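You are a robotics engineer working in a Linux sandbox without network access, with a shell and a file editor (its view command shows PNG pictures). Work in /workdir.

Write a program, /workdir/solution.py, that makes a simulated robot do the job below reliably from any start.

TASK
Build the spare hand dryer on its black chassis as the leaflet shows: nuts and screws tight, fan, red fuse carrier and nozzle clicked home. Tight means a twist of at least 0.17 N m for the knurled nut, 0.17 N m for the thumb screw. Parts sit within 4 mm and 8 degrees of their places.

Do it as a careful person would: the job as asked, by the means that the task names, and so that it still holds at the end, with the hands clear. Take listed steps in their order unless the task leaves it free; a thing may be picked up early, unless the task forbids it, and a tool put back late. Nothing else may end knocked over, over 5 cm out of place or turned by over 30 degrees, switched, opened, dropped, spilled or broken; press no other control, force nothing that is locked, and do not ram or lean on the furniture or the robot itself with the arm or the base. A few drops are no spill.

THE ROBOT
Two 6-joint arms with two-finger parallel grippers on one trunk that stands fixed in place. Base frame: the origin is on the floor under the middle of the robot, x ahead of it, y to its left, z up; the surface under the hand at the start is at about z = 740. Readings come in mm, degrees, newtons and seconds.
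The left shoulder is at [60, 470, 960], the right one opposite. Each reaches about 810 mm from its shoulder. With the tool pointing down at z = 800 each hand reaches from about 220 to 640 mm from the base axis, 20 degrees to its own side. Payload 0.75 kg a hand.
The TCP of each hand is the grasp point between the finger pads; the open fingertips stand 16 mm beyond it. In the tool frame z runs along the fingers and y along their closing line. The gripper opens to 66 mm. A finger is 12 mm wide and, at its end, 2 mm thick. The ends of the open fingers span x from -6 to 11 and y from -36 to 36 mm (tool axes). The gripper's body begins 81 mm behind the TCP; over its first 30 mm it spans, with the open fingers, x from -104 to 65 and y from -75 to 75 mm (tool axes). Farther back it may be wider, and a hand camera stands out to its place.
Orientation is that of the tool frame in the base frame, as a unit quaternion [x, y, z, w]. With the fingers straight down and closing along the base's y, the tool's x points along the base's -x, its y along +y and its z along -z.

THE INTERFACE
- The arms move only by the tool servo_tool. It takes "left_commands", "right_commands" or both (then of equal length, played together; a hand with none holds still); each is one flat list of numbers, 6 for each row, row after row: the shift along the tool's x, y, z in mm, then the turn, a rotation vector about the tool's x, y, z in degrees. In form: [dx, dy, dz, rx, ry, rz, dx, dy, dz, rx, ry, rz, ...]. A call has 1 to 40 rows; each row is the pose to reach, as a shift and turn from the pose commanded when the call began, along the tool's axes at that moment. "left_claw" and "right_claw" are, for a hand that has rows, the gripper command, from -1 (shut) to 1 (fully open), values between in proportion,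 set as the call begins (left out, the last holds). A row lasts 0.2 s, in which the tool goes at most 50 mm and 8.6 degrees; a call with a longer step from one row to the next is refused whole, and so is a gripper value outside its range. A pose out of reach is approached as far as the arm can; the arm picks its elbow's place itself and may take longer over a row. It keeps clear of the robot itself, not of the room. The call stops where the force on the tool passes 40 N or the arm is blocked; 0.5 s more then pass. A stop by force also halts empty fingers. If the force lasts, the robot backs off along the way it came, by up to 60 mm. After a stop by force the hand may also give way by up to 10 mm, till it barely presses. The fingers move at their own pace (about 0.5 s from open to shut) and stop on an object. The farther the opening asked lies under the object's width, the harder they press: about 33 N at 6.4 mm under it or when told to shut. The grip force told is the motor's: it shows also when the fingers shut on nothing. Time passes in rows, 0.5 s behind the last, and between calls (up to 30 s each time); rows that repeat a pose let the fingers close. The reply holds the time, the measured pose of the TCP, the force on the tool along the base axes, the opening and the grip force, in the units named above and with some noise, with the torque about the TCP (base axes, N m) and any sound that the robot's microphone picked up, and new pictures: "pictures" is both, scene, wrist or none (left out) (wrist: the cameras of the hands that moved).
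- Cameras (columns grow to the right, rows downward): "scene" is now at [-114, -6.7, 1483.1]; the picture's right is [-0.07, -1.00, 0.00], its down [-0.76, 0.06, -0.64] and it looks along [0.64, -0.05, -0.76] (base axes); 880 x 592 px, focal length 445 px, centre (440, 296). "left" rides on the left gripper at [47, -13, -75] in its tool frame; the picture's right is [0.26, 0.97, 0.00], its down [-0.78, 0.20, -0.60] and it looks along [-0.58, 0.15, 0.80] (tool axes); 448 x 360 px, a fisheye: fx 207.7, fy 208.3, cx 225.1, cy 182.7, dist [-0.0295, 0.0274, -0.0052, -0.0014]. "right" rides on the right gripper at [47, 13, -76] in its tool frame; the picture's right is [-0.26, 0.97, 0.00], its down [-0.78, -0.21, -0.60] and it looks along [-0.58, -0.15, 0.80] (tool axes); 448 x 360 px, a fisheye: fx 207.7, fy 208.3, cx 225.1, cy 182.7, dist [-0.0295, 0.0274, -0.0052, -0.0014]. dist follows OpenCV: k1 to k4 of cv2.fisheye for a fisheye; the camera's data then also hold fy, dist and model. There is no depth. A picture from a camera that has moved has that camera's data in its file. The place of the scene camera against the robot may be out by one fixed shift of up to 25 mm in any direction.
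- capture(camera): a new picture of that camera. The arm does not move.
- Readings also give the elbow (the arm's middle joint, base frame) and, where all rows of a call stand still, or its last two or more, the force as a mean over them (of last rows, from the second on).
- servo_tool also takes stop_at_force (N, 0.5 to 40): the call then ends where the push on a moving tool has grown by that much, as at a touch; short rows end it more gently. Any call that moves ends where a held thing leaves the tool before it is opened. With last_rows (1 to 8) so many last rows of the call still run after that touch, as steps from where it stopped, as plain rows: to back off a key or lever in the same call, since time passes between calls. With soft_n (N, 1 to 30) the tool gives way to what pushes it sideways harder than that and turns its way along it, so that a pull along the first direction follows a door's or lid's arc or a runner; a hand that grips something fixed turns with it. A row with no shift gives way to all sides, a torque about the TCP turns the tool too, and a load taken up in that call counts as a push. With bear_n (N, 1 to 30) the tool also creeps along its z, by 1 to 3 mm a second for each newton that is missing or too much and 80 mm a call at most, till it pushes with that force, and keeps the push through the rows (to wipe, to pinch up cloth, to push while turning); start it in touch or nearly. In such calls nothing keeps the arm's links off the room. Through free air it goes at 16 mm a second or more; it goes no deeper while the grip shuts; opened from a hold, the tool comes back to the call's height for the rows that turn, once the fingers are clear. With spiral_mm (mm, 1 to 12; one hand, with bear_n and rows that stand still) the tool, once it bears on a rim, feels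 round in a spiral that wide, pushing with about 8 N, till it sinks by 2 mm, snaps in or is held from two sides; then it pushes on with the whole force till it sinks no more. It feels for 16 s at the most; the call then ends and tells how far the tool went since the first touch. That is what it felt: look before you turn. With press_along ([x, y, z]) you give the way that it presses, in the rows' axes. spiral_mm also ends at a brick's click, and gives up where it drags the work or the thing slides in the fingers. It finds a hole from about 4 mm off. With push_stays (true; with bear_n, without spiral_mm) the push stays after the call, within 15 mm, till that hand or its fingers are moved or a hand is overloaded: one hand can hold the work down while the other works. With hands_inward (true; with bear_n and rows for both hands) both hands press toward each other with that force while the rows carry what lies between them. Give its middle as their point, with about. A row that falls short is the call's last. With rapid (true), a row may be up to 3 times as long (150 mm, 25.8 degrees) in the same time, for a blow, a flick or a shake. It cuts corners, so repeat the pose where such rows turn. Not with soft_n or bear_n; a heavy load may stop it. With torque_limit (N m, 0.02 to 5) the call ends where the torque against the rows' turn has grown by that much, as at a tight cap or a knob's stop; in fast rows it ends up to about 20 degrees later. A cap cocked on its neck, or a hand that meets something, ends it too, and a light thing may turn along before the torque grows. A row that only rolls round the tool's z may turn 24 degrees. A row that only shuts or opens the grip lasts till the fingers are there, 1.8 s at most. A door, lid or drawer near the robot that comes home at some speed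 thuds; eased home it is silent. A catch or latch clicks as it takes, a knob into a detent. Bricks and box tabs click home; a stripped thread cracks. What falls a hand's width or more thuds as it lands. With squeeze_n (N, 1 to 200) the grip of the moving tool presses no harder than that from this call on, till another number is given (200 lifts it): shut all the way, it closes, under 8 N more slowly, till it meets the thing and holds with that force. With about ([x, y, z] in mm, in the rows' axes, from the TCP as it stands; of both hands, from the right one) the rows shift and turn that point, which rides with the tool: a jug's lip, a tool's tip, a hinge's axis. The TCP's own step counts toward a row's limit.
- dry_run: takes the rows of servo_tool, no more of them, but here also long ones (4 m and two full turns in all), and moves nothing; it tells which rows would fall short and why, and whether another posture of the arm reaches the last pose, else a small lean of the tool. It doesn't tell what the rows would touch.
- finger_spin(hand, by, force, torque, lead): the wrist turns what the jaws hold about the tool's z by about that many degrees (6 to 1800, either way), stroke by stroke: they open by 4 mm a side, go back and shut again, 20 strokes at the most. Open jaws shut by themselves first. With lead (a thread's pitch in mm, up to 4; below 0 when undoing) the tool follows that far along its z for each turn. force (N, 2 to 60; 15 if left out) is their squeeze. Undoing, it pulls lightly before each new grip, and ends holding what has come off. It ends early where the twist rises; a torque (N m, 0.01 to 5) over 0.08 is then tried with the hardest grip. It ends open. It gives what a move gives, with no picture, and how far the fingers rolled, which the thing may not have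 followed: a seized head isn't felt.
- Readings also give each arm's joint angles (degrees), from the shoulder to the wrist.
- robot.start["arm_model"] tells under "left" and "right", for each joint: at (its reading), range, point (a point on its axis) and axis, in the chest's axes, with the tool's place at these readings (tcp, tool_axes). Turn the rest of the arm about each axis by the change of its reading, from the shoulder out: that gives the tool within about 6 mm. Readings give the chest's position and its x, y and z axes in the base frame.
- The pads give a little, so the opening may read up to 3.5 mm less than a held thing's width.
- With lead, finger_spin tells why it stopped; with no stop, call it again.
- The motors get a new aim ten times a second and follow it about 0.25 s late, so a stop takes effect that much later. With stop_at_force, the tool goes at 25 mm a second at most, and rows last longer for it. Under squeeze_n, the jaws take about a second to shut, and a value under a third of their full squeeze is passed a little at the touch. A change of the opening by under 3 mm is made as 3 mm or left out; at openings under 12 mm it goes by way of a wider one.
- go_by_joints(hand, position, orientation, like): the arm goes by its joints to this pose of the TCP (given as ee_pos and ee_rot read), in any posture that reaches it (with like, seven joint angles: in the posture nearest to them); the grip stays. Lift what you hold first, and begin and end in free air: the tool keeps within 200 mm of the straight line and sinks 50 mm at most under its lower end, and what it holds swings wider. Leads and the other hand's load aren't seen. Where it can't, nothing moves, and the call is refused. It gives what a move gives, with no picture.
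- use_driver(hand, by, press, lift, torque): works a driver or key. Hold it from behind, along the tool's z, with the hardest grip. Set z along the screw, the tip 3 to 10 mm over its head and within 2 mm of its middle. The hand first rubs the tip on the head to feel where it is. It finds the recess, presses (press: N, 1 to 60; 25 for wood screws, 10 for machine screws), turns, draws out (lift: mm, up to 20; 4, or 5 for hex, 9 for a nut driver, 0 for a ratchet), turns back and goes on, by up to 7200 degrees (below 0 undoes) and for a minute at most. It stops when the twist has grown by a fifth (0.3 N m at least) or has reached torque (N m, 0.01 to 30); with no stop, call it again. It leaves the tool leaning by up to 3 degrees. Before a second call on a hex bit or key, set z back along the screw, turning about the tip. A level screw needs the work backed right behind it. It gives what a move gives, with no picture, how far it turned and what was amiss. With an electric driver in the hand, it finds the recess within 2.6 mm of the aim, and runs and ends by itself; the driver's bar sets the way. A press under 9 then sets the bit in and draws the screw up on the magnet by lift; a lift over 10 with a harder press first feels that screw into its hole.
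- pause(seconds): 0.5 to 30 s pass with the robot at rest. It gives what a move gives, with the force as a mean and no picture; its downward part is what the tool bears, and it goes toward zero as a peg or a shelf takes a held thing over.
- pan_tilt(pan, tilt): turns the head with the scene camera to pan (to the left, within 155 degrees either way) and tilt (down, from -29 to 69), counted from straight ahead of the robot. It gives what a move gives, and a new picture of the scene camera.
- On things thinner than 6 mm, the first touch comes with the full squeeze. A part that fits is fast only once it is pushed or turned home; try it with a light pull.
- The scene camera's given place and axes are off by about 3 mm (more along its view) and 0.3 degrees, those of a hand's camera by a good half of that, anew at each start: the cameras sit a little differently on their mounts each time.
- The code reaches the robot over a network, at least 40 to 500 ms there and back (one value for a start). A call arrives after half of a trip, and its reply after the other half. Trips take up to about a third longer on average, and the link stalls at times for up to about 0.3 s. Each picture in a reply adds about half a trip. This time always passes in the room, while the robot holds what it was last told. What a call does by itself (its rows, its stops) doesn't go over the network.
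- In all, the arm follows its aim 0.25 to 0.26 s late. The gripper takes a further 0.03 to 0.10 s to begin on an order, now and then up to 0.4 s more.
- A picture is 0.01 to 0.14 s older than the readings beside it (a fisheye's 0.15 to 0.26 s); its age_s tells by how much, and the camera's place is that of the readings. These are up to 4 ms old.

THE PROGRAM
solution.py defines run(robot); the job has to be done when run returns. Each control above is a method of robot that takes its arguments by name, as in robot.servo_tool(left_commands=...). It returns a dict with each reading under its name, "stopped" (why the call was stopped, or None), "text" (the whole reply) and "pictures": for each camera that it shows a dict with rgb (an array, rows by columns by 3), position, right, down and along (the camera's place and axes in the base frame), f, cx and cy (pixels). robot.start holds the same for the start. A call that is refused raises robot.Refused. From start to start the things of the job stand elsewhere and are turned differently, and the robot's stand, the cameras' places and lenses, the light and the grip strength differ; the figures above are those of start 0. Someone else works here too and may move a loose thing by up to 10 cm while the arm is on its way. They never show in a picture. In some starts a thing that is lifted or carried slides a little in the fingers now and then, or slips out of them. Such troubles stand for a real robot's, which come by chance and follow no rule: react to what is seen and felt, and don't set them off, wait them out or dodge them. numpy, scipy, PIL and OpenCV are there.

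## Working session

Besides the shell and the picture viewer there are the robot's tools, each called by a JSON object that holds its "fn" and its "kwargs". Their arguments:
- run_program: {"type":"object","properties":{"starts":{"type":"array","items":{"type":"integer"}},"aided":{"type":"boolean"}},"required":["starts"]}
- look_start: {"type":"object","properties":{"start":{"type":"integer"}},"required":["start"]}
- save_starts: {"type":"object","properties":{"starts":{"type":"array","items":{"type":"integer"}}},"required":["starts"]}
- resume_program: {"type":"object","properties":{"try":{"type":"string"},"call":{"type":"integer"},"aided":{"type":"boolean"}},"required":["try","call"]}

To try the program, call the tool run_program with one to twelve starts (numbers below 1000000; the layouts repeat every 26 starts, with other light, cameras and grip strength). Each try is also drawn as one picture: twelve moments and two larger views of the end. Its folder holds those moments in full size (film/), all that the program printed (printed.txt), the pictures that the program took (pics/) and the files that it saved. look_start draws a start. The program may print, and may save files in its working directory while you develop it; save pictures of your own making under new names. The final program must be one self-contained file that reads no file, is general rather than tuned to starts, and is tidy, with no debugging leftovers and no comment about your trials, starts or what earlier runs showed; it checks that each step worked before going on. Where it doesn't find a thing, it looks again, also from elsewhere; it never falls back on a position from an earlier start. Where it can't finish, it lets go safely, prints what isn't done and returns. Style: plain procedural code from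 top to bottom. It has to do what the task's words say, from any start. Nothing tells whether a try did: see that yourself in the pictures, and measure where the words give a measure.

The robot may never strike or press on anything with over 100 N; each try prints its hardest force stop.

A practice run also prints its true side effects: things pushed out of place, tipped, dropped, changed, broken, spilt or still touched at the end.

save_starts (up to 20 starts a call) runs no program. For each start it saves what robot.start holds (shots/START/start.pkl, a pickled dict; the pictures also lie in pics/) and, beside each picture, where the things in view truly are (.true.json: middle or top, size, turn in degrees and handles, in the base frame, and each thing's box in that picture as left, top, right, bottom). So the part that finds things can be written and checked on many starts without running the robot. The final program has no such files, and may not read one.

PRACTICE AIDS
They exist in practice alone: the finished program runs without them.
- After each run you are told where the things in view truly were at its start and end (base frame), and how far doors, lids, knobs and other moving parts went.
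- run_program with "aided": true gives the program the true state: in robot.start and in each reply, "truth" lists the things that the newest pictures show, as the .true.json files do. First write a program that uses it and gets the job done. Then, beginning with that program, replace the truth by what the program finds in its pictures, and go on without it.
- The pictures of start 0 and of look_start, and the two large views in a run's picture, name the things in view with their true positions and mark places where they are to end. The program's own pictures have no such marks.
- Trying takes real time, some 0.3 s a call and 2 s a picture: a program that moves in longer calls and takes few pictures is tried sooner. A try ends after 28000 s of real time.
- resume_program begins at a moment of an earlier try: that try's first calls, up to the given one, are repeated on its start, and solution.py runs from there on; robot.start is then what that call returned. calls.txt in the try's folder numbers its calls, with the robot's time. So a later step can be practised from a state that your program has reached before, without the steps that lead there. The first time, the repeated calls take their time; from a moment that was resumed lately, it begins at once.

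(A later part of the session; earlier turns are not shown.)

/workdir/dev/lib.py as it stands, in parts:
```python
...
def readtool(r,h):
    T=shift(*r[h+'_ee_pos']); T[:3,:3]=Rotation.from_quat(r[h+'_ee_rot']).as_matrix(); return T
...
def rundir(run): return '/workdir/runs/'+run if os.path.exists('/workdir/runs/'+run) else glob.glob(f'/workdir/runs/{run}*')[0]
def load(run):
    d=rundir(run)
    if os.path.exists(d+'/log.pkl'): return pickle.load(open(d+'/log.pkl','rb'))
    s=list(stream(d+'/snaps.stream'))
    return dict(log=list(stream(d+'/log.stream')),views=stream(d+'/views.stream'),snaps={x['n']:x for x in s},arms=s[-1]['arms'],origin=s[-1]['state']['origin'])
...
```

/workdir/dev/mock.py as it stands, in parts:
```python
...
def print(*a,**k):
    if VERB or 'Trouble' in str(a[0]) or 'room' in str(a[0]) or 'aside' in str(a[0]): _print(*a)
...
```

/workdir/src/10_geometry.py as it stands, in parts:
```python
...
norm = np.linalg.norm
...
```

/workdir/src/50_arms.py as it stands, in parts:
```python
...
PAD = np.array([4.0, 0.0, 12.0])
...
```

```bash
cd /workdir; cat src/30_models.py; cat dev/y5.py dev/y6.py dev/y2.py dev/harness.py dev/mock.py; cat runs/045_start166/debug.txt | tail -40
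```

```text
# ---------------------------------------------------------------- what the things look like

TONE = np.array([[1 / 3, 1 / 3, 1 / 3], [0.7, -0.7, 0], [0.35, 0.35, -0.7]], np.float32).T
COLOUR_WEIGHT = 0.15
# For each colour: its worth, and the middle and the reach of its lightness, hue and saturation.
ANY = 1e3
COLOURS = {
    'black': (1.0, (-1.8, 0, 0), (1.25, ANY, 0.4)), 'dark': (1.0, (-1.8, 0, 0), (1.3, ANY, 0.4)),
    'brass': (1.0, (0, 72, 0.95), (ANY, 12, 0.6)), 'orange': (1.0, (0, 52, 1.05), (ANY, 14, 0.7)),
    'red': (1.0, (0, 30, 1.1), (ANY, 12, 0.87)), 'tan': (1.0, (-0.3, 67, 0.35), (0.9, 18, 0.18)),
    'purple': (1.0, (0, -52, 0.5), (ANY, 28, 0.36)), 'blue': (1.0, (0, -120, 0.6), (ANY, 24, 0.43)),
    'green': (1.0, (0, 158, 0.8), (ANY, 30, 0.65)), 'wood': (1.0, (-0.3, 60, 0.6), (0.9, 14, 0.33)),
    'label': (3.0, (0, 75, 0.9), (ANY, 14, 0.55)), 'contact': (3.0, (0, 68, 0.7), (ANY, 20, 0.55)),
    'silver': (2.0, (0, 0, 0), (ANY, ANY, 0.22)), 'grille': (0.5, (-1.2, 0, 0.15), (0.65, ANY, 0.25)),
    'pleats': (0.5, (-0.3, 0, 0), (0.6, ANY, 0.2)), 'white': (0.1, (0.4, 0, 0), (0.28, ANY, 0.2))}

DECK = 15.3
STUDS = [(46.0, 58.0), (46.0, -58.0)]
POSTS = [(86.0, 69.0), (-86.0, -69.0)]
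CHASSIS = shape(
    solid(block(200.3, 170.4, 1.1, DECK, rounding=10), 'black', 5),
    *[solid(cylinder(4.6, DECK, 43, *stud), 'steel', 4) for stud in STUDS],
    *[solid(cylinder(12, DECK, 92, *post), 'steel', 4) for post in POSTS],
    mark(block(23.7, 73.7, DECK - 0.1, DECK, -32.2, 0), 'black'),
    mark(block(17.7, 63.7, DECK - 0.1, DECK, -76.2, 0), 'black'),
    mark(block(61.7, 19.7, DECK - 0.1, DECK, -28.2, -66), 'black'),
    mark(block(17.7, 31.7, DECK - 0.1, DECK, -68.2, 60), 'black'),
    mark(cylinder(27.7, DECK - 0.1, DECK, -14.2, 62), 'black'))
BOARD = shape(solid(block(340, 780, -9, 0, -35, 0, rounding=12), 'board', 10))
BACKDROP = shape(solid(block(150, 440, -9, 340, 275, 10), 'paper', 100), solid(block(200, 600, -9, 100, 250, -480), 'cloth', 100))
HOLDER = shape(solid(block(30, 90, 0, 14, rounding=4), 'wood'))

# Each part stands upright in its own frame, with the origin under its middle.
MOUNT = shape(solid(cylinder(19.6, 0, 12), 'black', 2), *end_marks(6.9, 12, 'black'))
MOTOR = shape(
    solid(block(139.5, 29.5, 0, 3.2, rounding=8), 'steel'),
    solid(np.vstack([cylinder(43.8, 3.2, 32.3), cylinder(40.8, 33, 33.8)[24:]]), 'steel'),
    solid(cylinder(11.5, 33.7, 35.1), 'brass', 2),
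    solid(cylinder(4.7, 35.1, 49.4), 'steel', 2),
    solid(cylinder(44.2, 12, 27)[[4, 5, 6, 7, 8, 28, 29, 30, 31, 32]], 'label'),
    *[mark(cylinder(6.7, 3.1, 3.2, x), 'hole', spacing=2) for x in (58, -58)])
NUT = shape(solid(cylinder(22.5, 0, 14), 'brass', 2), *end_marks(5.8, 14, 'black'))
FAN = shape(
    solid(cylinder(55.8, 0, 18.6), 'orange'),
    mark(cylinder(42.6, 18.5, 18.6), 'orange'),
    mark(cylinder(13.7, 15.6, 15.7), 'orange'),
    mark(cylinder(4.6, 15.6, 15.7), 'hole'))
FILTER = shape(solid(block(57.3, 15.7, 0, 55.8), 'blue'), *side_marks(49.2, 15.7, 10.8, 52, 'pleats'))
HEATER = shape(solid(block(69.4, 19.7, 0, 55.7), 'tan'), *side_marks(56.1, 19.7, 15.2, 50.4, 'grille'))
FUSE = shape(solid(block(27.7, 13.4, 0, 27.8), 'red', 2),
             *side_marks(6, 13.4, 1.9, 8.8, 'contact', 8), *side_marks(6, 13.4, 1.9, 8.8, 'contact', -8))
CAPACITOR = shape(solid(cylinder(23.6, 0, 50.5), 'purple'), mark(cylinder(19.6, 50.4, 51.6), 'silver'))
SENSOR = shape(solid(block(59.7, 13.9, 0, 12.4), 'white'), solid(block(55.5, 2.7, 12.4, 54.8), 'green'),
               solid(block(23.9, 8.9, 36, 49.2), 'dark'))
COVER = shape(
    solid(block(208, 177.8, 0, 88.6, rounding=12), 'white', 6),
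    solid(cylinder(44.8, 91.6, 107, -36), 'white'),
    mark(cylinder(37.3, 106.9, 107, -36), 'black'),
    mark(block(11.3, 28.8, 91.5, 91.6, -80.3, rounding=2), 'black'),
    *[mark(cylinder(7.4, 91.5, 91.6, *post), 'black', spacing=2) for post in POSTS])
SCREW = shape(solid(cylinder(24, 10.8, 22.2), 'dark', 2), solid(cylinder(5, 0, 10.8), 'steel', 2))
NOZZLE = shape(solid(cylinder(53.3, 0, 26), 'chrome'),
               *[mark(block(2 * np.sqrt(23.2 ** 2 - y ** 2), 3.7, 25.9, 26, 0, y), 'black') for y in np.arange(-3.5, 4) * 5.9])

# The gripper in its tool frame; a finger's y counts outward from its inner face.
FINGER_TIP = np.array([(x, y, 15.0) for x in (-1.0, 8.9) for y in (-0.1, 1.0)]
                      + [(x, y, -15.0) for x in (-14.6, 13.8) for y in (4.3, 17.8)])
FINGER_BLADE = np.array([(x, y, z) for xs, ys, z in [((-14.6, 13.8), (4.3, 17.8), -15.0), ((-28, 20), (8, 28), -50)]
                         for x in xs for y in ys])
FINGER_ROOT = np.array([(x, y, z) for y in (7.0, 30.0) for x, z in
                        [(18, -38), (26, -42), (29, -50), (27, -58), (20, -66), (20, -85), (-28, -85), (-28, -50)]])
HAND_BODY = [block(68, 158, -109, -77, -5), block(43, 74, -104, -58, 47), block(83, 58, -139, -88, -67),
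             cylinder(84, -235, -105)]


def fingers(opening, pieces=(FINGER_TIP, FINGER_BLADE, FINGER_ROOT)):
    return [(piece + (0, opening / 2, 0)) * (1, side, 1) for side in (1, -1) for piece in pieces]


FINGER_POINTS = np.vstack([surface_points(FINGER_TIP, 5), surface_points(FINGER_BLADE, 8),
                           surface_points(FINGER_ROOT, 14)])
BODY_POINTS = np.vstack([surface_points(corners, 18) for corners in HAND_BODY])


def hand_points(opening):
    return np.vstack(fingers(opening, [FINGER_POINTS]) + [BODY_POINTS])
def lean_to(arm, point, direction):
    ps = apply(tool_pose(arm, joints(arm) + np.r_[np.zeros((1, 6)), 0.01 * np.eye(6)]), point)[:, 0] @ direction
    return np.degrees(np.degrees(ps[1:] - ps[0]) / 10 / STIFFNESS)
def experiment(robot):
    restore(robot, '042_start133', 44); arms = dict(ARMS)
    n = [int(l.split()[0]) for l in open('/workdir/runs/042_start133/debug.txt') if '@ stock' in l][0]
    restore(robot, '042_start133', n); ARMS.update(arms); COUNT[0] = 44
    arm = ARMS['left']; chassis = PARTS[0]
    post = np.array([86, 69, 82.])
    tools = products(shift(*post), ROUND, turn('y', np.arange(135, 226, 5)), shift(*-PAD))
    form = chassis['kind']['form']
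    costs = tool_costs(arm, shift(z=25) @ tools, 26, (relief(3), relief(9)))
    tool = tools[costs.argmin()]; tell('cost', costs.min())
    use(arm); travel(arm, solve(arm, shift(z=30) @ tool), opening=26); settle(arm, shift(z=20) @ tool, 1.5); move(arm, tool, 6); stay(arm, opening=0)
    tell('open', opening_of(arm))
    for d, lift in (((-.6, -.8, 0), 0), ((.6, .8, 0), 8), ((.6, -.8, 0), 8), ((-.6, .8, 0), 0)):
        d = np.array(d); start = tool_pose(arm); command = joints(arm) - arm['sag']; send(arm, np.linspace(arm['command'], command, 12)[1:])
        up = lift * lean_to(arm, PAD, np.array([0, 0, 1.])); lean = lean_to(arm, PAD, d)
        tell('--', d, lift)
        for f in range(4, 40, 4):
            try: send(arm, np.linspace(arm['command'], command + up + f * lean, 6)[1:])
            except Trouble as e: tell(e); break
            m = gap(start @ shift(*PAD), tool_pose(arm) @ shift(*PAD))
            tell(f, m.round(1), reading(arm, 'wrist_force'), [(t['centre'], t['yaw']) for t in TRUTH[0] if 'chassis' in t['name']])
            if m[:3] @ d > 20: break
    send(arm, np.linspace(arm['command'], joints(arm) - arm['sag'], 12)[1:]); stay(arm, opening=30); move(arm, shift(z=40) @ tool_pose(arm))
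def run(robot): guarded(experiment, robot)
def nut_yaw():
    p = reading(ARMS['left'], 'ee_pos'); t = min([t for t in TRUTH[0] if 'nut' in t['name']], key=lambda t: norm(t['centre'] - p))
    return t['yaw'] - [t['yaw'] for t in TRUTH[0] if t['name'].endswith('motor')][0] - 90
def probe(arm, tools, per_row, squeeze=200, dz=0, close=True):
    glide(arm, [(solve(arm, tools[:1]), 20)], wait=4, opening=33, squeeze_n=200); settle(arm, tools[0], 1.5)
    if close: stay(arm, 8, opening=0, squeeze_n=squeeze)
    t0 = tool_pose(arm)
    glide(arm, [(solve(arm, shift(z=dz) @ tools[1:]), per_row)], free=False)
    tell('sq', squeeze, 'pace', per_row, 'dz', dz, 'nut', nut_yaw(), 'tz %.2f' % twist_felt(arm), 'grip', reading(arm, 'grip_force'), opening_of(arm), gap(t0 @ shift(*PAD), tool_pose(arm) @ shift(*PAD))[:3].round(1))
def experiment(robot):
    restore(robot, '042_start166', 362); TRUTH[0] = robot.start['truth']
    step = STEPS[3]; part = [p for p in named('knurled nut') if p['home']][0]
    arm, grip, spins = best_stroke(part, step)
    tools = part['pose'] @ spins[:6] @ grip
    probe(arm, tools, 4, close=False)
    for sq in (4, 8, 8, 13, 13, 18, 18, 25, 25, 200, 200): probe(arm, tools, 4, sq)
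    probe(arm, tools, 7.5); probe(arm, tools, 1); probe(arm, tools, 4, dz=-2); probe(arm, shift(z=-3) @ tools, 4)
    probe(arm, part['pose'] @ spins[7:] @ grip, 4); probe(arm, part['pose'] @ spins[7:] @ grip, 4, close=False)
    move(arm, shift(z=4) @ tools[0], opening=33, wait=4); settle(arm, shift(z=4) @ tools[0], 1.5); stay(arm, 4, opening=0)
    command, lean, t0 = arm['command'], lean_for(arm, PAD), tool_pose(arm)
    for f in range(6, 50, 4):
        send(arm, np.linspace(arm['command'], command + f * lean, 4)[1:])
        m = gap(t0 @ shift(*PAD), tool_pose(arm) @ shift(*PAD))[:3]; tell('press', f, m.round(1), reading(arm, 'wrist_force'))
        if m[2] < -6: break
def run(robot): guarded(experiment, robot)
START=int(os.getcwd().split('start')[-1]); MODE=START//26%4; LIMIT[0]=1.6*3600; ATTEMPTS=4
if MODE==1:
    for s in STEPS:
        if s['fasten'] is tighten: s['fasten']=None
if MODE==2: STEPS[:]=STEPS[:5]
if MODE==3: STEPS[:]=STEPS[11:]

# ---- development harness
import pickle, time, traceback, sys, os, resource
np.set_printoptions(precision=2, suppress=True, linewidth=170)
T0 = time.time(); LIMIT = [3.2 * 3600]; COUNT = [0]; TRUTH = [None]
class Abort(BaseException): pass
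def put(name, thing):
    with open(name + '.stream', 'ab') as f: pickle.dump(thing, f)
def stream(path):
    with open(path, 'rb') as f:
        while True:
            try: yield pickle.load(f)
            except EOFError: return
_print = print
def print(*a, **k):
    with open('debug.txt', 'a') as f: _print('%4d' % COUNT[0], *a, file=f)
def tell(*a): _print(*a); print(*a)
def snapshot():
    ps = [dict(p, kind=p['kind']['name'], flaws={i: f for i, f in enumerate(p['flaws'] - p['kind']['flaws']) if f}) for p in PARTS]
    arms = {n: dict(a, held=None if a['held'] is None else [p is a['held'] for p in PARTS].index(True), sightings=[]) for n, a in ARMS.items()}
    return dict(parts=ps, arms=arms, state={k: v for k, v in STATE.items() if k not in ('robot', 'reading', 'scene')}, n=COUNT[0])
_call = call
def call(control, **kw):
    t = time.time()
    put('snaps', snapshot())
    if t - T0 > LIMIT[0]: raise Abort()
    r = _call(control, **kw); COUNT[0] += 1
    put('log', (control, kw, {k: v for k, v in r.items() if k not in ('pictures',)}, time.time() - t, COUNT[0]))
    if r.get('truth'): TRUTH[0] = r['truth']
    if r.get('stopped'): print('STOPPED', r['stopped'])
    if r.get('heard'): print('HEARD', r['heard'])
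    for k in r:
        if 'out of reach' in k: print('SHORT', r[k])
    return r
def keep(view, **extra):
    put('views', dict({k: v for k, v in view.items() if k not in ('tone', 'grain', 'hues', 'rgb', 'clear')}, rgb=view['rgb'].astype('u1'),
        clear=np.packbits(view['clear'] > .5), call=COUNT[0], truth=TRUTH[0], parts=[(p['kind']['name'], p['pose']) for p in PARTS], **extra))
def checkpoint(name):
    print('@', name, 'clock %.0f' % STATE['reading']['clock'], 'real %.0f' % (time.time() - T0), 'cpu %.0f' % time.process_time(),
          'rss', resource.getrusage(resource.RUSAGE_SELF).ru_maxrss // 1024)
def restore(robot, name, n):
    path = '/workdir/runs/%s/snaps' % name
    c = pickle.load(open(path + '.pkl', 'rb'))[n] if os.path.exists(path + '.pkl') else [s for s in stream(path + '.stream') if s['n'] == n][-1]
    PARTS[:] = [dict(p, kind=KINDS[p['kind']], flaws=KINDS[p['kind']]['flaws'].copy()) for p in c['parts']]
    ARMS.update({k: dict(dict(exact=True, taken=None), **dict(a, held=None if a['held'] is None else PARTS[a['held']])) for k, a in c['arms'].items()})
    STATE.update(c['state'], robot=robot, reading=robot.start); COUNT[0] = n
def compare():
    ts = TRUTH[0] or []; board = [t for t in ts if 'board' in t['name'] and 'sensor' not in t['name']]
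    if not board: return
    o = np.array([board[0]['centre'][0] + 35, board[0]['centre'][1], 749.0]) - PARTS[0]['pose'][:3, 3]; bad = []
    for p in PARTS[1:]:
        c = [t for t in ts if t['name'].endswith(p['kind']['name'])]
        if c and p['pose'] is not None:
            m = middle_of(p['kind'], p['pose']); t = min(c, key=lambda t: norm(t['centre'] - o - m)); d = t['centre'] - o - m
            if norm(d) > 3.5: bad.append('%s%s %s tilt %s' % (p['kind']['name'], '*' * p['home'], d.round(), t['tilt']))
    if bad: print('TRUTH', '; '.join(bad))
_snap, _scene_view, _watch, _take_stock, _persist, _run = snap, scene_view, watch, take_stock, persist, run
def snap(arm):
    v = _snap(arm); f = sys._getframe(1)
    keep(v, tag=(f.f_back if f.f_code.co_name == 'look' else f).f_code.co_name, held=arm['held'] and arm['held']['kind']['name'], hold=arm.get('hold')); return v
def scene_view():
    v = _scene_view(); keep(v, tag='scene'); STATE['truth'] = TRUTH[0]
    if STATE['scene'] is None and len(PARTS) > 1 and PARTS[1]['pose'] is not None: STATE['scene'] = v['tone']
    return v
def watch(*a):
    _watch(*a); TRUTH[0] = STATE.pop('truth', None); compare()
def take_stock():
    checkpoint('calibrated'); _take_stock(); checkpoint('stock')
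def persist(task, *a):
    if task is not install: return _persist(task, *a)
    step = a[0]
    try: _persist(task, step)
    except Exception as e:
        print('FAILED', step['name'], e)
        if not isinstance(e, Trouble): print(traceback.format_exc())
        try:
            free_hands()
        except Exception: print(traceback.format_exc())
        if step['name'] in ('cover', 'motor', 'motor mount'): raise Abort()
    checkpoint(step['name'])
def guarded(f, *a):
    try: f(*a)
    except Abort: print('ABORTED')
    except Exception: print(traceback.format_exc())
    put('snaps', snapshot()); checkpoint('end'); _print('real %.0f' % (time.time() - T0))
def run(robot): guarded(_run, robot)
# ideal robot, no pictures: catches plain errors and paths that the model itself calls collisions
exec(open('/workdir/dev/lay.py').read())
VERB=len(sys.argv)>2
_print=print
def print(*a,**k):
    if VERB or 'Trouble' in str(a[0]) or 'room' in str(a[0]) or 'aside' in str(a[0]): _print(*a)
N=[0,0]; LOW=[]
def publish(arm,q,opening=None):
    r=STATE['reading']; n=arm['name']; T=forward(arm,q)
    a=np.zeros(7); a[[0,1,3,4,5,6]]=q*arm['signs']+JOINT_ZERO
    r[n+'_joint angles']=a; r[n+'_ee_pos']=T[:3,3]; r[n+'_wrist_force']=np.array([0,0,-9.]); r.setdefault(n+'_ft_torque',np.zeros(3)); r[n+'_grip_force']=0
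    if opening is not None: r[n+'_opening']=opening
WIDTH=[20]; TURNED=[0]
def send(arm,commands,opening=None,**o):
    N[0]+=1+(len(commands)-1)//40; N[1]+=len(commands); commands=np.array(commands)
    rows=forward(arm,np.vstack([arm['command'],commands])); m=untwist(inv(rows[:-1])@rows[1:])
    if norm(m[:,:3],axis=1).max()>50 or norm(m[:,3:],axis=1).max()>8.6: _print('LONG ROW',sys._getframe(2).f_code.co_name)
    if leeway(commands+arm['sag']).min()<-5: _print('LEEWAY',leeway(commands+arm['sag']).min().round(1),[sys._getframe(k).f_code.co_name for k in (2,3,4)])
    who=[sys._getframe(k).f_code.co_name for k in (1,2,3)]
    if 'travel' in who:
        h=headroom(relief(0,arm['held']),tool_pose(arm,commands+arm['sag']),load_points(arm))
        if h[2:-2].min(initial=9)<-1 and h[2:-2].min()<min(h[0],h[-1])-1: 
            k=h.argmin(); P=apply(tool_pose(arm,commands[k]+arm['sag']),load_points(arm)); i=(P[:,2]-height_at(relief(0,arm['held']),P)).argmin()
            _print('HIT',h.min().round(1),who,sys._getframe(4).f_code.co_name,arm['name'],arm['held'] and arm['held']['kind']['name'],P[i].round(),i>=len(hand_points(9)),k,len(h))
    arm['command']=commands[-1]
    if opening==0: opening=WIDTH[0]
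    publish(arm,arm['command']+SAG,opening)
    if 'stroke' in who: TURNED[0]+=1; STATE['reading'][arm['name']+'_ft_torque']=np.array([0,0,.6 if TURNED[0]>4 else .2])+np.cross(tool_pose(arm)[:3,:3]@PAD/1000,[0,0,-9.])
    elif 'tighten' in who: STATE['reading'][arm['name']+'_ft_torque']=np.array([0,0,-.2])+np.cross(tool_pose(arm)[:3,:3]@PAD/1000,[0,0,-9.])
    if 'click' in who: STATE['clicked']=True
def snap(arm): return dict(tool=tool_pose(arm),pose=tool_pose(arm)@arm['mount'])
def seen_again(view,part,pose,reach=6): return pose,1
def sight(view,base): return base['pose']
def feel_load(arm,view,l): pass
def on_thread(arm,part,step):
    WIDTH[0]=23
    part['pose']=shift(*seat_of(step)[:3,3]) if TURNED[0]>1 else part['pose']
def watch(p): pass
def take_thread(arm): arm['held']['home']=True; return True
def check_seat(part,step):
    views=[]
    for k in range(2): views.append(look(middle_of(part['kind'],seat_of(step)),125+1.3*part['kind']['radius'],views,.15,12+part['kind']['radius']/8,part))
    part.update(pose=shift(z=step['rest'])@seat_of(step),home=True); TURNED[0]=0
_pick,_tighten=pick,tighten
def pick(arm,part,grip,pose): WIDTH[0]=part['kind']['widths'][grip]; _pick(arm,part,grip,pose)
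for s in eval(sys.argv[1]):
    layout(s); STATE['reading']={}; t0=time.time(); N[:]=0,0
    for a in ARMS.values():
        a.update(held=None,exact=True,sag=SAG,command=parking_joints(a)-SAG); publish(a,parking_joints(a),66)
    for st in STEPS:
        TURNED[0]=0
        try: persist(install,dict(st,part=None))
        except Trouble: _print('FAILED',st['name'])
    _print(s,'calls, rows',N,'%.0fs'%(time.time()-t0),flush=True)
 365 sq 200 pace 4 dz 0 nut 22.0 tz 0.13 grip 0.1 33.3 [-0.6 -0.4 -0.3]
 372 sq 4 pace 4 dz 0 nut 22.0 tz 0.11 grip 3.2 22.5 [-1.3  0.4 -0.1]
 376 sq 8 pace 4 dz 0 nut 14.0 tz 0.10 grip 7.5 21.9 [-0.6 -0.   0.4]
 379 sq 8 pace 4 dz 0 nut 1.0 tz 0.18 grip 6.6 22.5 [ 1.  -0.2  0.1]
 382 sq 13 pace 4 dz 0 nut 1.0 tz 0.16 grip 12.5 22.2 [0.5 0.1 0.5]
 386 sq 13 pace 4 dz 0 nut 1.0 tz 0.13 grip 12.6 22.2 [-0.4  1.   0.6]
 390 sq 18 pace 4 dz 0 nut 1.0 tz 0.20 grip 16.3 22.2 [-1.2  0.9  0.1]
 393 sq 18 pace 4 dz 0 nut 1.0 tz 0.22 grip 16.9 22.2 [ 2.7 -0.3  0.4]
 396 sq 25 pace 4 dz 0 nut 0.0 tz 0.22 grip 23.1 21.9 [-1.5  0.5  0.2]
 399 sq 25 pace 4 dz 0 nut 0.0 tz 0.20 grip 22.9 21.9 [ 0.7 -0.1  0.6]
 402 sq 200 pace 4 dz 0 nut -55.0 tz 0.22 grip 33.2 21.9 [ 2.2 -0.6  0.5]
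 405 sq 200 pace 4 dz 0 nut -55.0 tz 0.25 grip 32.7 21.9 [ 0.6 -0.3  0.3]
 408 sq 200 pace 7.5 dz 0 nut -55.0 tz 0.21 grip 32.7 21.9 [ 0.9 -0.7  0.4]
 411 sq 200 pace 1 dz 0 nut -55.0 tz -0.14 grip 32.8 21.9 [ 1.  -0.1  0.4]
 414 sq 200 pace 4 dz -2 nut -55.0 tz 0.21 grip 33.1 21.9 [ 1.1 -0.3  0.2]
 417 sq 200 pace 4 dz 0 nut -56.0 tz 0.24 grip 33.2 21.9 [ 1.2 -0.6  0.5]
 422 sq 200 pace 4 dz 0 nut -56.0 tz 0.38 grip 33.4 21.6 [-0.5  0.4  0. ]
 424 sq 200 pace 4 dz 0 nut -56.0 tz 0.09 grip 0.1 32.7 [ 0.9 -0.2 -1.9]
 428 press 6 [-0.  -0.1 -0.2] [ 2.1 -1.5  0.5]
 429 press 10 [-0.1 -0.2 -0.3] [ 0.7  1.  -0.7]
 430 press 14 [-0.2 -0.3 -0.3] [ 2.4 -1.   3.4]
 431 press 18 [-0.3 -0.3 -0.4] [-1.7  3.7  6.3]
 432 press 22 [-0.2 -0.4 -0.7] [ 9.  -7.4 12.2]
 433 press 26 [-0.4 -0.3 -0.8] [ 0.5  2.2 14.8]
 434 press 30 [-0.9 -0.5 -2. ] [ 8.5 -5.7 16.7]
 435 press 34 [-3.7 -0.6 -8.5] [ 7.6 -4.5 18.1]
 435 @ end clock 1229 real 702 cpu 3 rss 102
```

```bash
cd /workdir; ls runs/045_start166; grep -l finger_spin dev/*.py | head; cat dev/lib.py | head -60; python3 - <<'E'
import pickle
def stream(path):
    with open(path,'rb') as f:
        while True:
            try: yield pickle.load(f)
            except EOFError: return
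import os
p='runs/045_start166/log.stream'
for c,kw,r,t,n in stream(p):
    if r.get('truth'):
        ts=[t for t in r['truth'] if 'nut' in t['name'] or t['name'].endswith('motor') or 'chassis' in t['name']]
        if n in (365,376,379,399,401,402,403,405,417,424,435): print(n,r.get('heard'),[(t['name'],t['centre'],t['yaw'],t.get('size'),t.get('tilt')) for t in ts])
E
```

```text
calls.txt
debug.txt
film
film.png
log.stream
pics
printed.txt
snaps.stream
solution.py
import glob,pickle,json,time,sys,os
for _f in sorted(glob.glob('/workdir/src/*.py')): exec(compile(open(_f).read(),_f,'exec'))
np.set_printoptions(precision=2, suppress=True, linewidth=170)
def tile(ims,n):
    ims=list(ims)
    while len(ims)%n: ims.append(ims[0]*0)
    return np.vstack([np.hstack(ims[i:i+n]) for i in range(0,len(ims),n)])
def out(im,name='m'): cv2.imwrite(f'/workdir/pics/{name}.png',np.ascontiguousarray(np.clip(im,0,255).astype('u1')[...,::-1]))
def draw(view,items,z=2,centre=None,size=None,gamma=1,mask=False):
    im=255*(view['rgb']/255)**gamma
    if mask: im=im*(0.6+0.4*view['clear'][...,None])+(1-view['clear'][...,None])*np.array([0,0,60])
    o=np.zeros(2)
    if centre is not None:
        o=np.round(project(view,np.array(centre,float))-np.array(size)/z/2); w,h=size
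    else: h,w=int(im.shape[0]*z),int(im.shape[1]*z)
    M=np.array([[z,0,-o[0]*z+(z-1)/2],[0,z,-o[1]*z+(z-1)/2]],float)
    im=np.clip(cv2.warpAffine(im.astype('f4'),M,(w,h),flags=cv2.INTER_CUBIC),0,255).astype('u1').copy()
    for k,(form,pose) in enumerate(items):
        U=seen_edges(form,pose,view)[1]
        for u in (U-o)*z+(z-1)/2:
            if abs(u).max()<1e4: cv2.circle(im,(int(round(u[0])),int(round(u[1]))),0 if z<3 else 1,[(255,0,0),(0,255,0),(0,255,255),(255,0,255)][k%4],-1)
    return im
def ortho(view,z,x0,x1,y0,y1,res):
    P=grid(np.arange(x1,x0,-res),np.arange(y1,y0,-res),[z]).reshape(len(np.arange(x1,x0,-res)),-1,3)
    return sample(view['rgb'],project(view,P))
def readtool(r,h):
    T=shift(*r[h+'_ee_pos']); T[:3,:3]=Rotation.from_quat(r[h+'_ee_rot']).as_matrix(); return T
def bundle(make,par,groups,sig=2.0,rounds=(5,4,3,2,2,2),fixed=(),quiet=False):
    """groups: dict(views,pose,spread,arg,blockers). make(par,arg)->form"""
    keys=[k for k in par if k not in fixed]; par=dict(par); p0=dict(par)
    for g in groups: g.setdefault('exp',g['pose'])
    for R in rounds:
        cache={}
        A=np.eye(len(keys))/sig**2; b=np.array([p0[k]-par[k] for k in keys])/sig**2; ms=[]
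        for g in groups:
            a=g.get('arg')
            if a not in cache:
                f=make(par,a); ds=[]
                for k in keys:
                    f2=make({**par,k:par[k]+1e-4},a)
                    ds.append((f2['edges'][:,0]-f['edges'][:,0])/1e-4 if f2['edges'].shape==f['edges'].shape and abs(f2['edges'][:,0]-f['edges'][:,0]).max()<1e-3 else 0*f['edges'][:,0])
                from scipy.spatial import cKDTree
                cache[a]=f,np.array(ds),cKDTree(f['edges'][:,0])
            f,ds,tree=cache[a]; bl=g.get('blockers',())
            g['pose'],_,m,t=fit(f,g['pose'],g['views'],g['spread'],(R,R,max(2,R-1)),g['exp']); T=g['pose']; g['m']=m/max(t,1); ms.append(g['m'])
            rows=[]
            for v in g['views']:
                P,U,J,N,ln,sg=seen_edges(f,T,v); off,sure=edge_offsets(v,U,N,sg,R)
                i=tree.query(apply(inv(T),P))[1]; pull=np.einsum('ni,nij->nj',N,J)
                w=sure*np.minimum(ln,6)/3*(sample(v['clear'],U)>.99)/(1+(off/max(.6,R/3))**2)**2
                rows.append(np.c_[np.einsum('knj,nj->nk',ds[:,i],pull@T[:3,:3]),pull,np.radians(np.cross(P-T[:3,3],pull)),off]*np.sqrt(w)[:,None])
            r=np.vstack(rows); H=r.T@r; n=len(keys); pr=np.diag(1/np.square(g['spread']))
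            H[n:-1,n:-1]+=pr; H[n:-1,-1]+=pr@gap(T,g['exp'])
            Q=H[:n,n:-1]@inv(H[n:-1,n:-1]); A+=H[:n,:n]-Q@H[n:-1,:n]; b+=H[:n,-1]-Q@H[n:-1,-1]
        d=np.linalg.solve(A,b); par.update({k:par[k]+x for k,x in zip(keys,d)})
    if not quiet: print({k:round(float(par[k]),2) for k in keys},'match',np.round(np.percentile(ms,[10,50,90]),2))
    return par
def revive(v):
    h,w=v['rgb'].shape[:2]
    pic=dict(rgb=v['rgb'],f=v['focal'][0],fy=v['focal'][1],cx=v['centre'][0]+.5,cy=v['centre'][1]+.5)
365 None [('motor', [519.0, 27.0, 802.0], -91.0, [140.0, 44.0, 50.0], 0), ('knurled nut', [518.0, 86.0, 788.0], 21.0, [23.0, 23.0, 14.0], 0), ('knurled nut', [266.0, 327.0, 756.0], 18.0, [23.0, 23.0, 14.0], 0), ('dryer chassis', [472.0, 28.0, 795.0], -91.0, [171.0, 201.0, 92.0], 0)]
376 None [('motor', [519.0, 27.0, 802.0], -91.0, [140.0, 44.0, 50.0], 0), ('knurled nut', [518.0, 86.0, 788.0], 13.0, [23.0, 23.0, 14.0], 0), ('knurled nut', [266.0, 327.0, 756.0], 18.0, [23.0, 23.0, 14.0], 0), ('dryer chassis', [472.0, 28.0, 795.0], -91.0, [171.0, 201.0, 92.0], 0)]
379 None [('motor', [518.0, 25.0, 802.0], -91.0, [140.0, 44.0, 50.0], 0), ('knurled nut', [519.0, 84.0, 788.0], 0.0, [23.0, 23.0, 14.0], 0), ('knurled nut', [266.0, 327.0, 756.0], 18.0, [23.0, 23.0, 14.0], 0), ('dryer chassis', [472.0, 27.0, 795.0], -91.0, [171.0, 201.0, 92.0], 0)]
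399 None [('motor', [518.0, 25.0, 802.0], -91.0, [140.0, 44.0, 50.0], 0), ('knurled nut', [519.0, 84.0, 788.0], -1.0, [23.0, 23.0, 14.0], 0), ('knurled nut', [266.0, 327.0, 756.0], 18.0, [23.0, 23.0, 14.0], 0), ('dryer chassis', [472.0, 27.0, 795.0], -91.0, [171.0, 201.0, 92.0], 0)]
401 None [('motor', [518.0, 26.0, 802.0], -91.0, [140.0, 44.0, 50.0], 0), ('knurled nut', [519.0, 85.0, 788.0], -56.0, [23.0, 23.0, 14.0], 0), ('knurled nut', [266.0, 327.0, 756.0], 18.0, [23.0, 23.0, 14.0], 0), ('dryer chassis', [472.0, 28.0, 795.0], -91.0, [171.0, 201.0, 92.0], 0)]
402 None [('motor', [518.0, 26.0, 802.0], -91.0, [140.0, 44.0, 50.0], 0), ('knurled nut', [519.0, 85.0, 788.0], -56.0, [23.0, 23.0, 14.0], 0), ('knurled nut', [266.0, 327.0, 756.0], 18.0, [23.0, 23.0, 14.0], 0), ('dryer chassis', [472.0, 28.0, 795.0], -91.0, [171.0, 201.0, 92.0], 0)]
403 None [('motor', [518.0, 26.0, 802.0], -91.0, [140.0, 44.0, 50.0], 0), ('knurled nut', [519.0, 85.0, 788.0], -56.0, [23.0, 23.0, 14.0], 0), ('knurled nut', [266.0, 327.0, 756.0], 18.0, [23.0, 23.0, 14.0], 0), ('dryer chassis', [472.0, 28.0, 795.0], -91.0, [171.0, 201.0, 92.0], 0)]
405 None [('motor', [518.0, 26.0, 802.0], -91.0, [140.0, 44.0, 50.0], 0), ('knurled nut', [519.0, 85.0, 788.0], -56.0, [23.0, 23.0, 14.0], 0), ('knurled nut', [266.0, 327.0, 756.0], 18.0, [23.0, 23.0, 14.0], 0), ('dryer chassis', [472.0, 28.0, 795.0], -91.0, [171.0, 201.0, 92.0], 0)]
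417 None [('motor', [519.0, 26.0, 802.0], -91.0, [140.0, 44.0, 50.0], 0), ('knurled nut', [519.0, 85.0, 788.0], -57.0, [23.0, 23.0, 14.0], 0), ('knurled nut', [266.0, 327.0, 756.0], 18.0, [23.0, 23.0, 14.0], 0), ('dryer chassis', [473.0, 28.0, 795.0], -91.0, [171.0, 201.0, 92.0], 0)]
424 None [('motor', [519.0, 26.0, 802.0], -91.0, [140.0, 44.0, 50.0], 0), ('knurled nut', [519.0, 85.0, 788.0], -57.0, [23.0, 23.0, 14.0], 0), ('knurled nut', [266.0, 327.0, 756.0], 18.0, [23.0, 23.0, 14.0], 0), ('dryer chassis', [473.0, 28.0, 795.0], -91.0, [171.0, 201.0, 92.0], 0)]
435 None [('motor', [518.0, 26.0, 802.0], -91.0, [140.0, 44.0, 50.0], 0), ('knurled nut', [519.0, 85.0, 788.0], -56.0, [23.0, 23.0, 14.0], 0), ('knurled nut', [266.0, 327.0, 756.0], 18.0, [23.0, 23.0, 14.0], 0), ('dryer chassis', [472.0, 28.0, 795.0], -91.0, [171.0, 201.0, 92.0], 0)]
```

```bash
cd /workdir; cat runs/045_start166/calls.txt | sed -n '395,408p' | cut -c1-220; python3 - <<'E'
import pickle,numpy as np
def stream(path):
    with open(path,'rb') as f:
        while True:
            try: yield pickle.load(f)
            except EOFError: return
p='runs/045_start166/log.stream'
for c,kw,r,t,n in stream(p):
    ts=[t for t in r['truth'] if 'nut' in t['name']][0]
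    if 393<=n<=408: print(n,{k:v for k,v in kw.items() if 'commands' not in k},len(kw['left_commands'])//6,r['left_joint angles'],r['left_opening'],r['left_grip_force'],ts['yaw'],ts['centre'])
print(ts)
E
cat dev/tw2.py
```

```text
395 1129.0 s servo_tool
396 1131.8 s servo_tool
397 1135.1 s servo_tool
398 1137.8 s servo_tool
399 1140.7 s servo_tool
400 1143.9 s servo_tool
401 1146.5 s servo_tool
402 1149.2 s servo_tool
403 1152.4 s servo_tool
404 1155.0 s servo_tool
405 1157.9 s servo_tool
406 1161.1 s servo_tool
407 1163.7 s servo_tool
408 1165.9 s servo_tool
393 {} 10 [41.0, 42.1, 0.0, 81.6, -9.5, 26.0, 21.5] 22.2 16.9 0.0 [520.0, 84.0, 788.0]
394 {'squeeze_n': 200, 'left_claw': 0.0} 11 [45.4, 45.3, 0.0, 75.2, -26.8, 38.9, 60.8] 33.0 0.1 0.0 [520.0, 84.0, 788.0]
395 {'squeeze_n': 25, 'left_claw': -1.0} 8 [45.5, 45.4, 0.0, 74.9, -27.3, 39.0, 61.5] 21.9 23.0 0.0 [519.0, 84.0, 788.0]
396 {} 10 [41.0, 41.8, 0.0, 82.0, -9.1, 25.9, 21.4] 21.9 23.1 -1.0 [519.0, 84.0, 788.0]
397 {'squeeze_n': 200, 'left_claw': 0.0} 11 [45.5, 45.1, 0.0, 75.6, -27.4, 38.9, 61.3] 33.0 0.0 -1.0 [519.0, 84.0, 788.0]
398 {'squeeze_n': 25, 'left_claw': -1.0} 8 [45.6, 45.3, 0.0, 75.2, -27.1, 39.1, 61.3] 21.9 22.9 -1.0 [519.0, 84.0, 788.0]
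399 {} 10 [40.9, 42.0, 0.0, 81.8, -8.5, 26.2, 20.8] 21.9 22.9 -1.0 [519.0, 84.0, 788.0]
400 {'squeeze_n': 200, 'left_claw': 0.0} 11 [45.5, 45.1, 0.0, 75.6, -27.2, 38.9, 61.5] 33.0 0.2 -1.0 [519.0, 84.0, 788.0]
401 {'squeeze_n': 200, 'left_claw': -1.0} 8 [45.5, 45.2, 0.0, 75.2, -27.0, 39.2, 61.5] 21.6 33.1 -56.0 [519.0, 85.0, 788.0]
402 {} 10 [40.8, 42.1, 0.0, 81.4, -8.5, 26.4, 20.8] 21.9 33.2 -56.0 [519.0, 85.0, 788.0]
403 {'squeeze_n': 200, 'left_claw': 0.0} 11 [45.3, 45.3, 0.0, 75.1, -26.7, 39.2, 60.7] 32.7 0.0 -56.0 [519.0, 85.0, 788.0]
404 {'squeeze_n': 200, 'left_claw': -1.0} 8 [45.4, 45.3, 0.0, 75.0, -27.0, 39.2, 61.2] 21.6 32.9 -56.0 [519.0, 85.0, 788.0]
405 {} 10 [40.8, 42.0, 0.0, 81.7, -8.5, 26.1, 20.9] 21.9 32.7 -56.0 [519.0, 85.0, 788.0]
406 {'squeeze_n': 200, 'left_claw': 0.0} 11 [45.3, 45.0, 0.0, 75.6, -27.1, 38.7, 61.3] 32.7 0.0 -56.0 [519.0, 85.0, 788.0]
407 {'squeeze_n': 200, 'left_claw': -1.0} 8 [45.4, 45.2, 0.0, 75.3, -27.1, 39.0, 61.3] 21.6 33.0 -56.0 [519.0, 85.0, 788.0]
408 {} 7 [40.9, 42.1, 0.0, 81.4, -9.3, 26.5, 21.7] 21.9 32.7 -56.0 [519.0, 85.0, 788.0]
{'name': 'knurled nut', 'centre': [519.0, 85.0, 788.0], 'size': [23.0, 23.0, 14.0], 'yaw': -56.0, 'tilt': 0, 'foot_top_z': [781.0, 795.0]}
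exec(open('/workdir/dev/lib.py').read())
run,hand,name,a,b=sys.argv[1],sys.argv[2],sys.argv[3],int(sys.argv[4]),int(sys.argv[5])
last=None; ly=None
for c,kw,r,dt,n in stream(rundir(run)+'/log.stream'):
    if a<=n<=b and hand+'_ee_pos' in r:
        T=readtool(r,hand); F=np.array(r[hand+'_wrist_force']); tq=(np.array(r[hand+'_ft_torque'])-np.cross(T[:3,:3]@PAD/1000,F))
        yaw=np.degrees(np.arctan2(T[1,1],T[0,1])); rows=np.reshape(kw.get(hand+'_commands',[0]*6),(-1,6))
        ts=[t for t in r.get('truth') or [] if name in t['name']]; t=min(ts,key=lambda t:norm(t['centre']-T[:3,3])) if ts else None
        ch=[t for t in r.get('truth') or [] if t['name'] in('dryer motor','motor','dryer cover') and abs(t['centre'][1]-T[1,3])<130]
        w=lambda x:(x+180)%360-180
        print(n,'rows %2d cmd %5.1f'%(len(rows),norm(rows[-1,3:])),'turned %6.1f'%(0 if last is None else w(yaw-last)),'part %5s'%(None if t is None or ly is None else w(t['yaw']-ly)),t and t['centre'],'tz %5.2f'%tq[2],'txy',tq[:2],'F',F,'open',r[hand+'_opening'],r[hand+'_grip_force'],[(c['yaw']) for c in ch])
        last=yaw; ly=t and t['yaw']
```

```bash
cd /workdir; python3 - <<'E'
import pickle,numpy as np,glob,os
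from scipy.spatial.transform import Rotation
def stream(path):
    with open(path,'rb') as f:
        while True:
            try: yield pickle.load(f)
            except EOFError: return
w=lambda x:(x+180)%360-180
for run,name in [('042_start166','nut'),('042_start164','nut'),('042_start188','screw'),('044_start166','nut')]:
    last={}; ly={}; print(run); cnt=0
    for c,kw,r,t,n in stream('runs/%s/log.stream'%run):
        if not r.get('truth') or 'left_ee_pos' not in r: continue
        for h in ('left','right'):
            R=Rotation.from_quat(r[h+'_ee_rot']).as_matrix(); yaw=np.degrees(np.arctan2(R[1,1],R[0,1]))
            ts=[t for t in r['truth'] if name in t['name'] and 'holder' not in t['name'] and np.linalg.norm(np.array(t['centre'])-r[h+'_ee_pos'])<30 and t['centre'][2]>780]
            if ts and h in last and h in ly:
                dy=w(ts[0]['yaw']-ly[h]); dt=w(yaw-last[h]); cnt+=1
                if abs(dy)>8 and (abs(dy)>abs(dt)+8 or dy*dt<0): print(n,h,'tool %.0f part %.0f'%(dt,dy),ly[h],ts[0]['yaw'],ts[0]['centre'],kw.get(h+'_claw'),r[h+'_opening'])
            last[h]=yaw
            if ts: ly[h]=ts[0]['yaw']
            else: ly.pop(h,None)
    print(cnt)
E
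```

```text
042_start166
318
042_start164
346
042_start188
350 right tool 92 part 139 -31.0 108.0 [384.0, -183.0, 861.0] None 22.5
234
044_start166
52
```

```bash
cd /workdir; grep -n "turning\|@ " runs/042_start16[46]/debug.txt runs/042_start188/debug.txt | cut -c1-130; cat > dev/tw3.py <<'E'
exec(open('/workdir/dev/lib.py').read())
run,name=sys.argv[1],sys.argv[2]; a,b=int(sys.argv[3]),int(sys.argv[4])
last={}; ly={}; w=lambda x:(x+180)%360-180; line=''
for c,kw,r,dt,n in stream(rundir(run)+'/log.stream'):
  for hand in ('left','right'):
    if a<=n<=b and hand+'_commands' in kw:
        T=readtool(r,hand); F=np.array(r[hand+'_wrist_force']); tq=(np.array(r[hand+'_ft_torque'])-np.cross(T[:3,:3]@PAD/1000,F))
        yaw=np.degrees(np.arctan2(T[1,1],T[0,1]))
        ts=[t for t in r.get('truth') or [] if t['name'].endswith(name)]; t=min(ts,key=lambda t:norm(t['centre']-T[:3,3])) if ts else None
        d=w(yaw-last.get(hand,yaw))
        if t and abs(d)>8:
            if r[hand+'_grip_force']>10: line+=' [%d/%d %.2f]'%(-w(t['yaw']-ly.get(hand,0)),-d,tq[2])
            elif line: print(n,t['centre'][2],line,' back %.2f'%tq[2]); line=''
        last[hand]=yaw
        if t: ly[hand]=t['yaw']
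E
python3 dev/tw3.py 042_start164 nut 0 900
```

```text
runs/042_start164/debug.txt:1:  45 @ calibrated clock 152 real 133 cpu 4 rss 144
runs/042_start164/debug.txt:24: 169 @ stock clock 516 real 739 cpu 77 rss 253
runs/042_start164/debug.txt:40: 206 @ motor mount clock 612 real 857 cpu 83 rss 254
runs/042_start164/debug.txt:53: 234 @ motor mount clock 678 real 939 cpu 89 rss 254
runs/042_start164/debug.txt:66: 262 @ motor clock 737 real 1016 cpu 92 rss 254
runs/042_start164/debug.txt:97: 308    turning right 8 40.0
runs/042_start164/debug.txt:203: 514 @ knurled nut clock 1368 real 3324 cpu 103 rss 254
runs/042_start164/debug.txt:222: 558    turning right 22 5.0
runs/042_start164/debug.txt:272: 673 @ knurled nut clock 1796 real 4316 cpu 113 rss 254
runs/042_start164/debug.txt:274: 674 @ end clock 1800 real 4319 cpu 113 rss 254
runs/042_start166/debug.txt:1:  45 @ calibrated clock 160 real 138 cpu 5 rss 143
runs/042_start166/debug.txt:19: 155 @ stock clock 467 real 704 cpu 76 rss 256
runs/042_start166/debug.txt:31: 181 @ motor mount clock 527 real 791 cpu 78 rss 256
runs/042_start166/debug.txt:45: 211 @ motor mount clock 593 real 889 cpu 80 rss 256
runs/042_start166/debug.txt:58: 239 @ motor clock 660 real 972 cpu 83 rss 256
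runs/042_start166/debug.txt:71: 261    turning left 13 25.0
runs/042_start166/debug.txt:192: 474 @ knurled nut clock 1327 real 2794 cpu 91 rss 256
runs/042_start166/debug.txt:205: 501    turning right 23 35.0
runs/042_start166/debug.txt:250: 601 @ knurled nut clock 1716 real 3714 cpu 101 rss 256
runs/042_start166/debug.txt:252: 602 @ end clock 1721 real 3718 cpu 101 rss 256
runs/042_start188/debug.txt:1:  45 @ calibrated clock 148 real 129 cpu 5 rss 143
runs/042_start188/debug.txt:18: 150 @ stock clock 421 real 656 cpu 77 rss 251
runs/042_start188/debug.txt:27: 178 @ cover clock 478 real 735 cpu 79 rss 251
runs/042_start188/debug.txt:47: 220    turning right 23 40.0
runs/042_start188/debug.txt:93: 338 @ thumb screw clock 899 real 2098 cpu 85 rss 251
runs/042_start188/debug.txt:105: 361    turning right 37 0.0
runs/042_start188/debug.txt:148: 449 @ thumb screw clock 1221 real 2878 cpu 92 rss 251
runs/042_start188/debug.txt:166: 489 @ nozzle clock 1304 real 3039 cpu 95 rss 251
runs/042_start188/debug.txt:168: 490 @ end clock 1308 real 3041 cpu 95 rss 251
203 756.0  [0/-65 -0.11]  back 0.15
232 756.0  [0/-168 0.04]  back 0.01
259 756.0  [0/-20 -0.02]  back -0.17
305 794.0  [63/65 -0.23]  back 0.07
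314 794.0  [34/35 0.37]  back -0.19
318 794.0  [15/15 0.30] [20/20 0.31]  back -0.20
320 794.0  [36/35 0.35]  back -0.30
324 794.0  [14/15 0.33] [20/20 0.38]  back -0.20
328 793.0  [15/15 0.30] [20/20 0.33]  back -0.21
331 793.0  [14/15 0.17] [20/20 0.27]  back -0.22
333 793.0  [35/35 0.33]  back -0.15
336 793.0  [14/14 0.31] [20/20 0.33]  back -0.19
340 793.0  [14/14 0.31] [20/20 0.31]  back -0.24
342 793.0  [35/35 0.27]  back -0.19
344 793.0  [34/35 0.35]  back -0.22
347 793.0  [15/15 0.25] [20/20 0.25]  back -0.22
350 793.0  [34/35 0.29]  back -0.21
352 793.0  [34/36 0.34]  back -0.26
355 792.0  [13/14 0.32] [20/20 0.34]  back -0.22
358 792.0  [16/15 0.35] [20/20 0.33]  back -0.23
362 792.0  [35/35 0.32]  back -0.24
364 792.0  [34/35 0.27]  back -0.32
366 792.0  [34/35 0.32]  back -0.17
368 792.0  [35/35 0.35]  back -0.30
372 792.0  [14/15 0.35] [20/20 0.38]  back -0.23
375 792.0  [15/14 0.23] [20/20 0.26]  back -0.20
377 792.0  [35/35 0.32]  back -0.17
379 792.0  [35/36 0.37]  back -0.22
384 792.0  [13/15 0.29] [20/20 0.35]  back -0.19
387 791.0  [14/14 0.35] [20/20 0.34]  back -0.19
389 791.0  [34/35 0.28]  back -0.23
391 791.0  [34/35 0.35]  back -0.18
395 791.0  [15/14 0.26] [20/20 0.34]  back -0.31
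398 791.0  [15/14 0.34] [20/20 0.33]  back -0.33
400 791.0  [34/35 0.37]  back -0.19
403 791.0  [13/14 0.26] [20/20 0.34]  back -0.24
406 791.0  [35/35 0.33]  back -0.16
408 791.0  [35/35 0.11]  back -0.28
410 791.0  [35/35 0.35]  back -0.15
413 790.0  [15/15 0.32] [20/20 0.37]  back -0.31
418 790.0  [15/15 0.25] [19/19 0.36]  back -0.28
421 790.0  [14/14 0.29] [20/20 0.37]  back -0.18
423 790.0  [34/35 0.31]  back -0.27
425 790.0  [34/35 0.36]  back -0.33
428 790.0  [35/35 0.35]  back -0.26
430 790.0  [34/35 0.36]  back -0.23
432 790.0  [36/35 0.35]  back -0.22
434 790.0  [35/35 0.34]  back -0.29
438 790.0  [34/35 0.34]  back -0.29
440 790.0  [32/35 0.34]  back -0.25
442 789.0  [35/35 0.25]  back -0.26
444 789.0  [34/35 0.37]  back -0.25
449 789.0  [15/14 0.35] [20/20 0.29]  back -0.23
452 789.0  [16/15 0.33] [20/20 0.27]  back -0.18
455 789.0  [15/15 0.19] [19/20 0.35]  back -0.35
458 789.0  [13/14 0.32] [20/20 0.36]  back -0.19
463 789.0  [15/14 0.34] [20/20 0.34]  back -0.18
466 789.0  [14/14 0.32] [20/20 0.29]  back -0.29
469 789.0  [14/15 0.28] [21/20 0.35]  back -0.30
472 789.0  [14/14 0.37] [20/20 0.33]  back -0.31
476 788.0  [15/14 0.32] [20/20 0.31]  back -0.17
479 788.0  [14/14 0.31] [21/20 0.36]  back -0.32
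482 788.0  [14/15 0.18] [20/20 0.34]  back -0.24
485 788.0  [13/14 0.32] [20/20 0.33]  back -0.21
489 788.0  [14/14 0.32] [20/20 0.33]  back -0.22
492 788.0  [15/15 0.33] [20/20 0.33]  back -0.31
495 788.0  [14/14 0.35] [14/20 0.51]  back -0.22
497 788.0  [0/15 0.45]  back -0.26
499 788.0  [0/14 0.45]  back -0.25
502 788.0  [0/15 0.48]  back -0.25
505 788.0  [1/14 0.29] [13/20 0.47]  back -0.17
507 788.0  [0/14 0.56]  back -0.32
509 788.0  [3/14 0.43]  back -0.29
511 788.0  [0/14 0.60]  back -0.25
513 788.0  [3/14 0.48]  back -0.16
534 756.0  [-170/175 -0.02]  back -0.16
557 794.0  [-79/-78 -0.04]  back 0.06
565 794.0  [89/89 0.19] [15/14 0.14]  back -0.24
569 793.0  [90/89 0.15] [16/15 0.18]  back -0.24
573 793.0  [88/89 0.17] [15/14 0.14]  back -0.22
579 793.0  [14/14 0.25] [25/24 0.29] [25/24 0.25] [26/25 0.18] [15/14 0.19]  back -0.24
583 792.0  [87/89 0.16] [15/14 0.21]  back -0.19
586 792.0  [89/89 0.18] [16/15 0.11]  back -0.15
593 792.0  [14/14 0.18] [25/25 0.27] [24/24 0.26] [25/25 0.19] [15/14 0.13]  back -0.20
599 792.0  [13/13 0.19] [25/24 0.20] [25/25 0.26] [25/24 0.15] [15/14 0.18]  back -0.25
603 791.0  [90/89 0.20] [14/14 0.14]  back -0.11
606 791.0  [89/89 0.18] [15/14 0.14]  back -0.23
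610 791.0  [90/89 0.11] [15/14 0.16]  back -0.24
613 790.0  [88/88 0.23] [15/15 0.14]  back -0.19
617 790.0  [90/89 0.17] [16/15 0.17]  back -0.21
620 790.0  [88/88 0.18] [14/14 0.14]  back -0.22
624 790.0  [91/89 0.20] [15/15 0.13]  back -0.25
630 789.0  [14/14 0.28] [25/24 0.27] [24/24 0.22] [25/25 0.17] [15/14 0.14]  back -0.19
637 789.0  [14/14 0.25] [26/25 0.30] [25/24 0.23] [26/25 0.19] [15/14 0.16]  back -0.23
643 789.0  [14/14 0.22] [25/24 0.30] [24/24 0.19] [25/25 0.22] [14/14 0.19]  back -0.18
650 788.0  [15/14 0.28] [25/24 0.25] [25/25 0.20] [25/24 0.17] [16/15 0.14]  back -0.23
656 788.0  [11/14 0.26] [25/24 0.21] [24/24 0.23] [25/24 0.21] [15/15 0.13]  back -0.25
663 788.0  [14/13 0.26] [25/25 0.28] [25/25 0.23] [23/24 0.36] [1/14 0.37]  back -0.21
665 788.0  [0/14 0.42]  back -0.22
667 788.0  [0/13 0.41]  back -0.25
670 788.0  [0/14 0.43]  back -0.19
672 788.0  [0/14 0.46]  back -0.27
```

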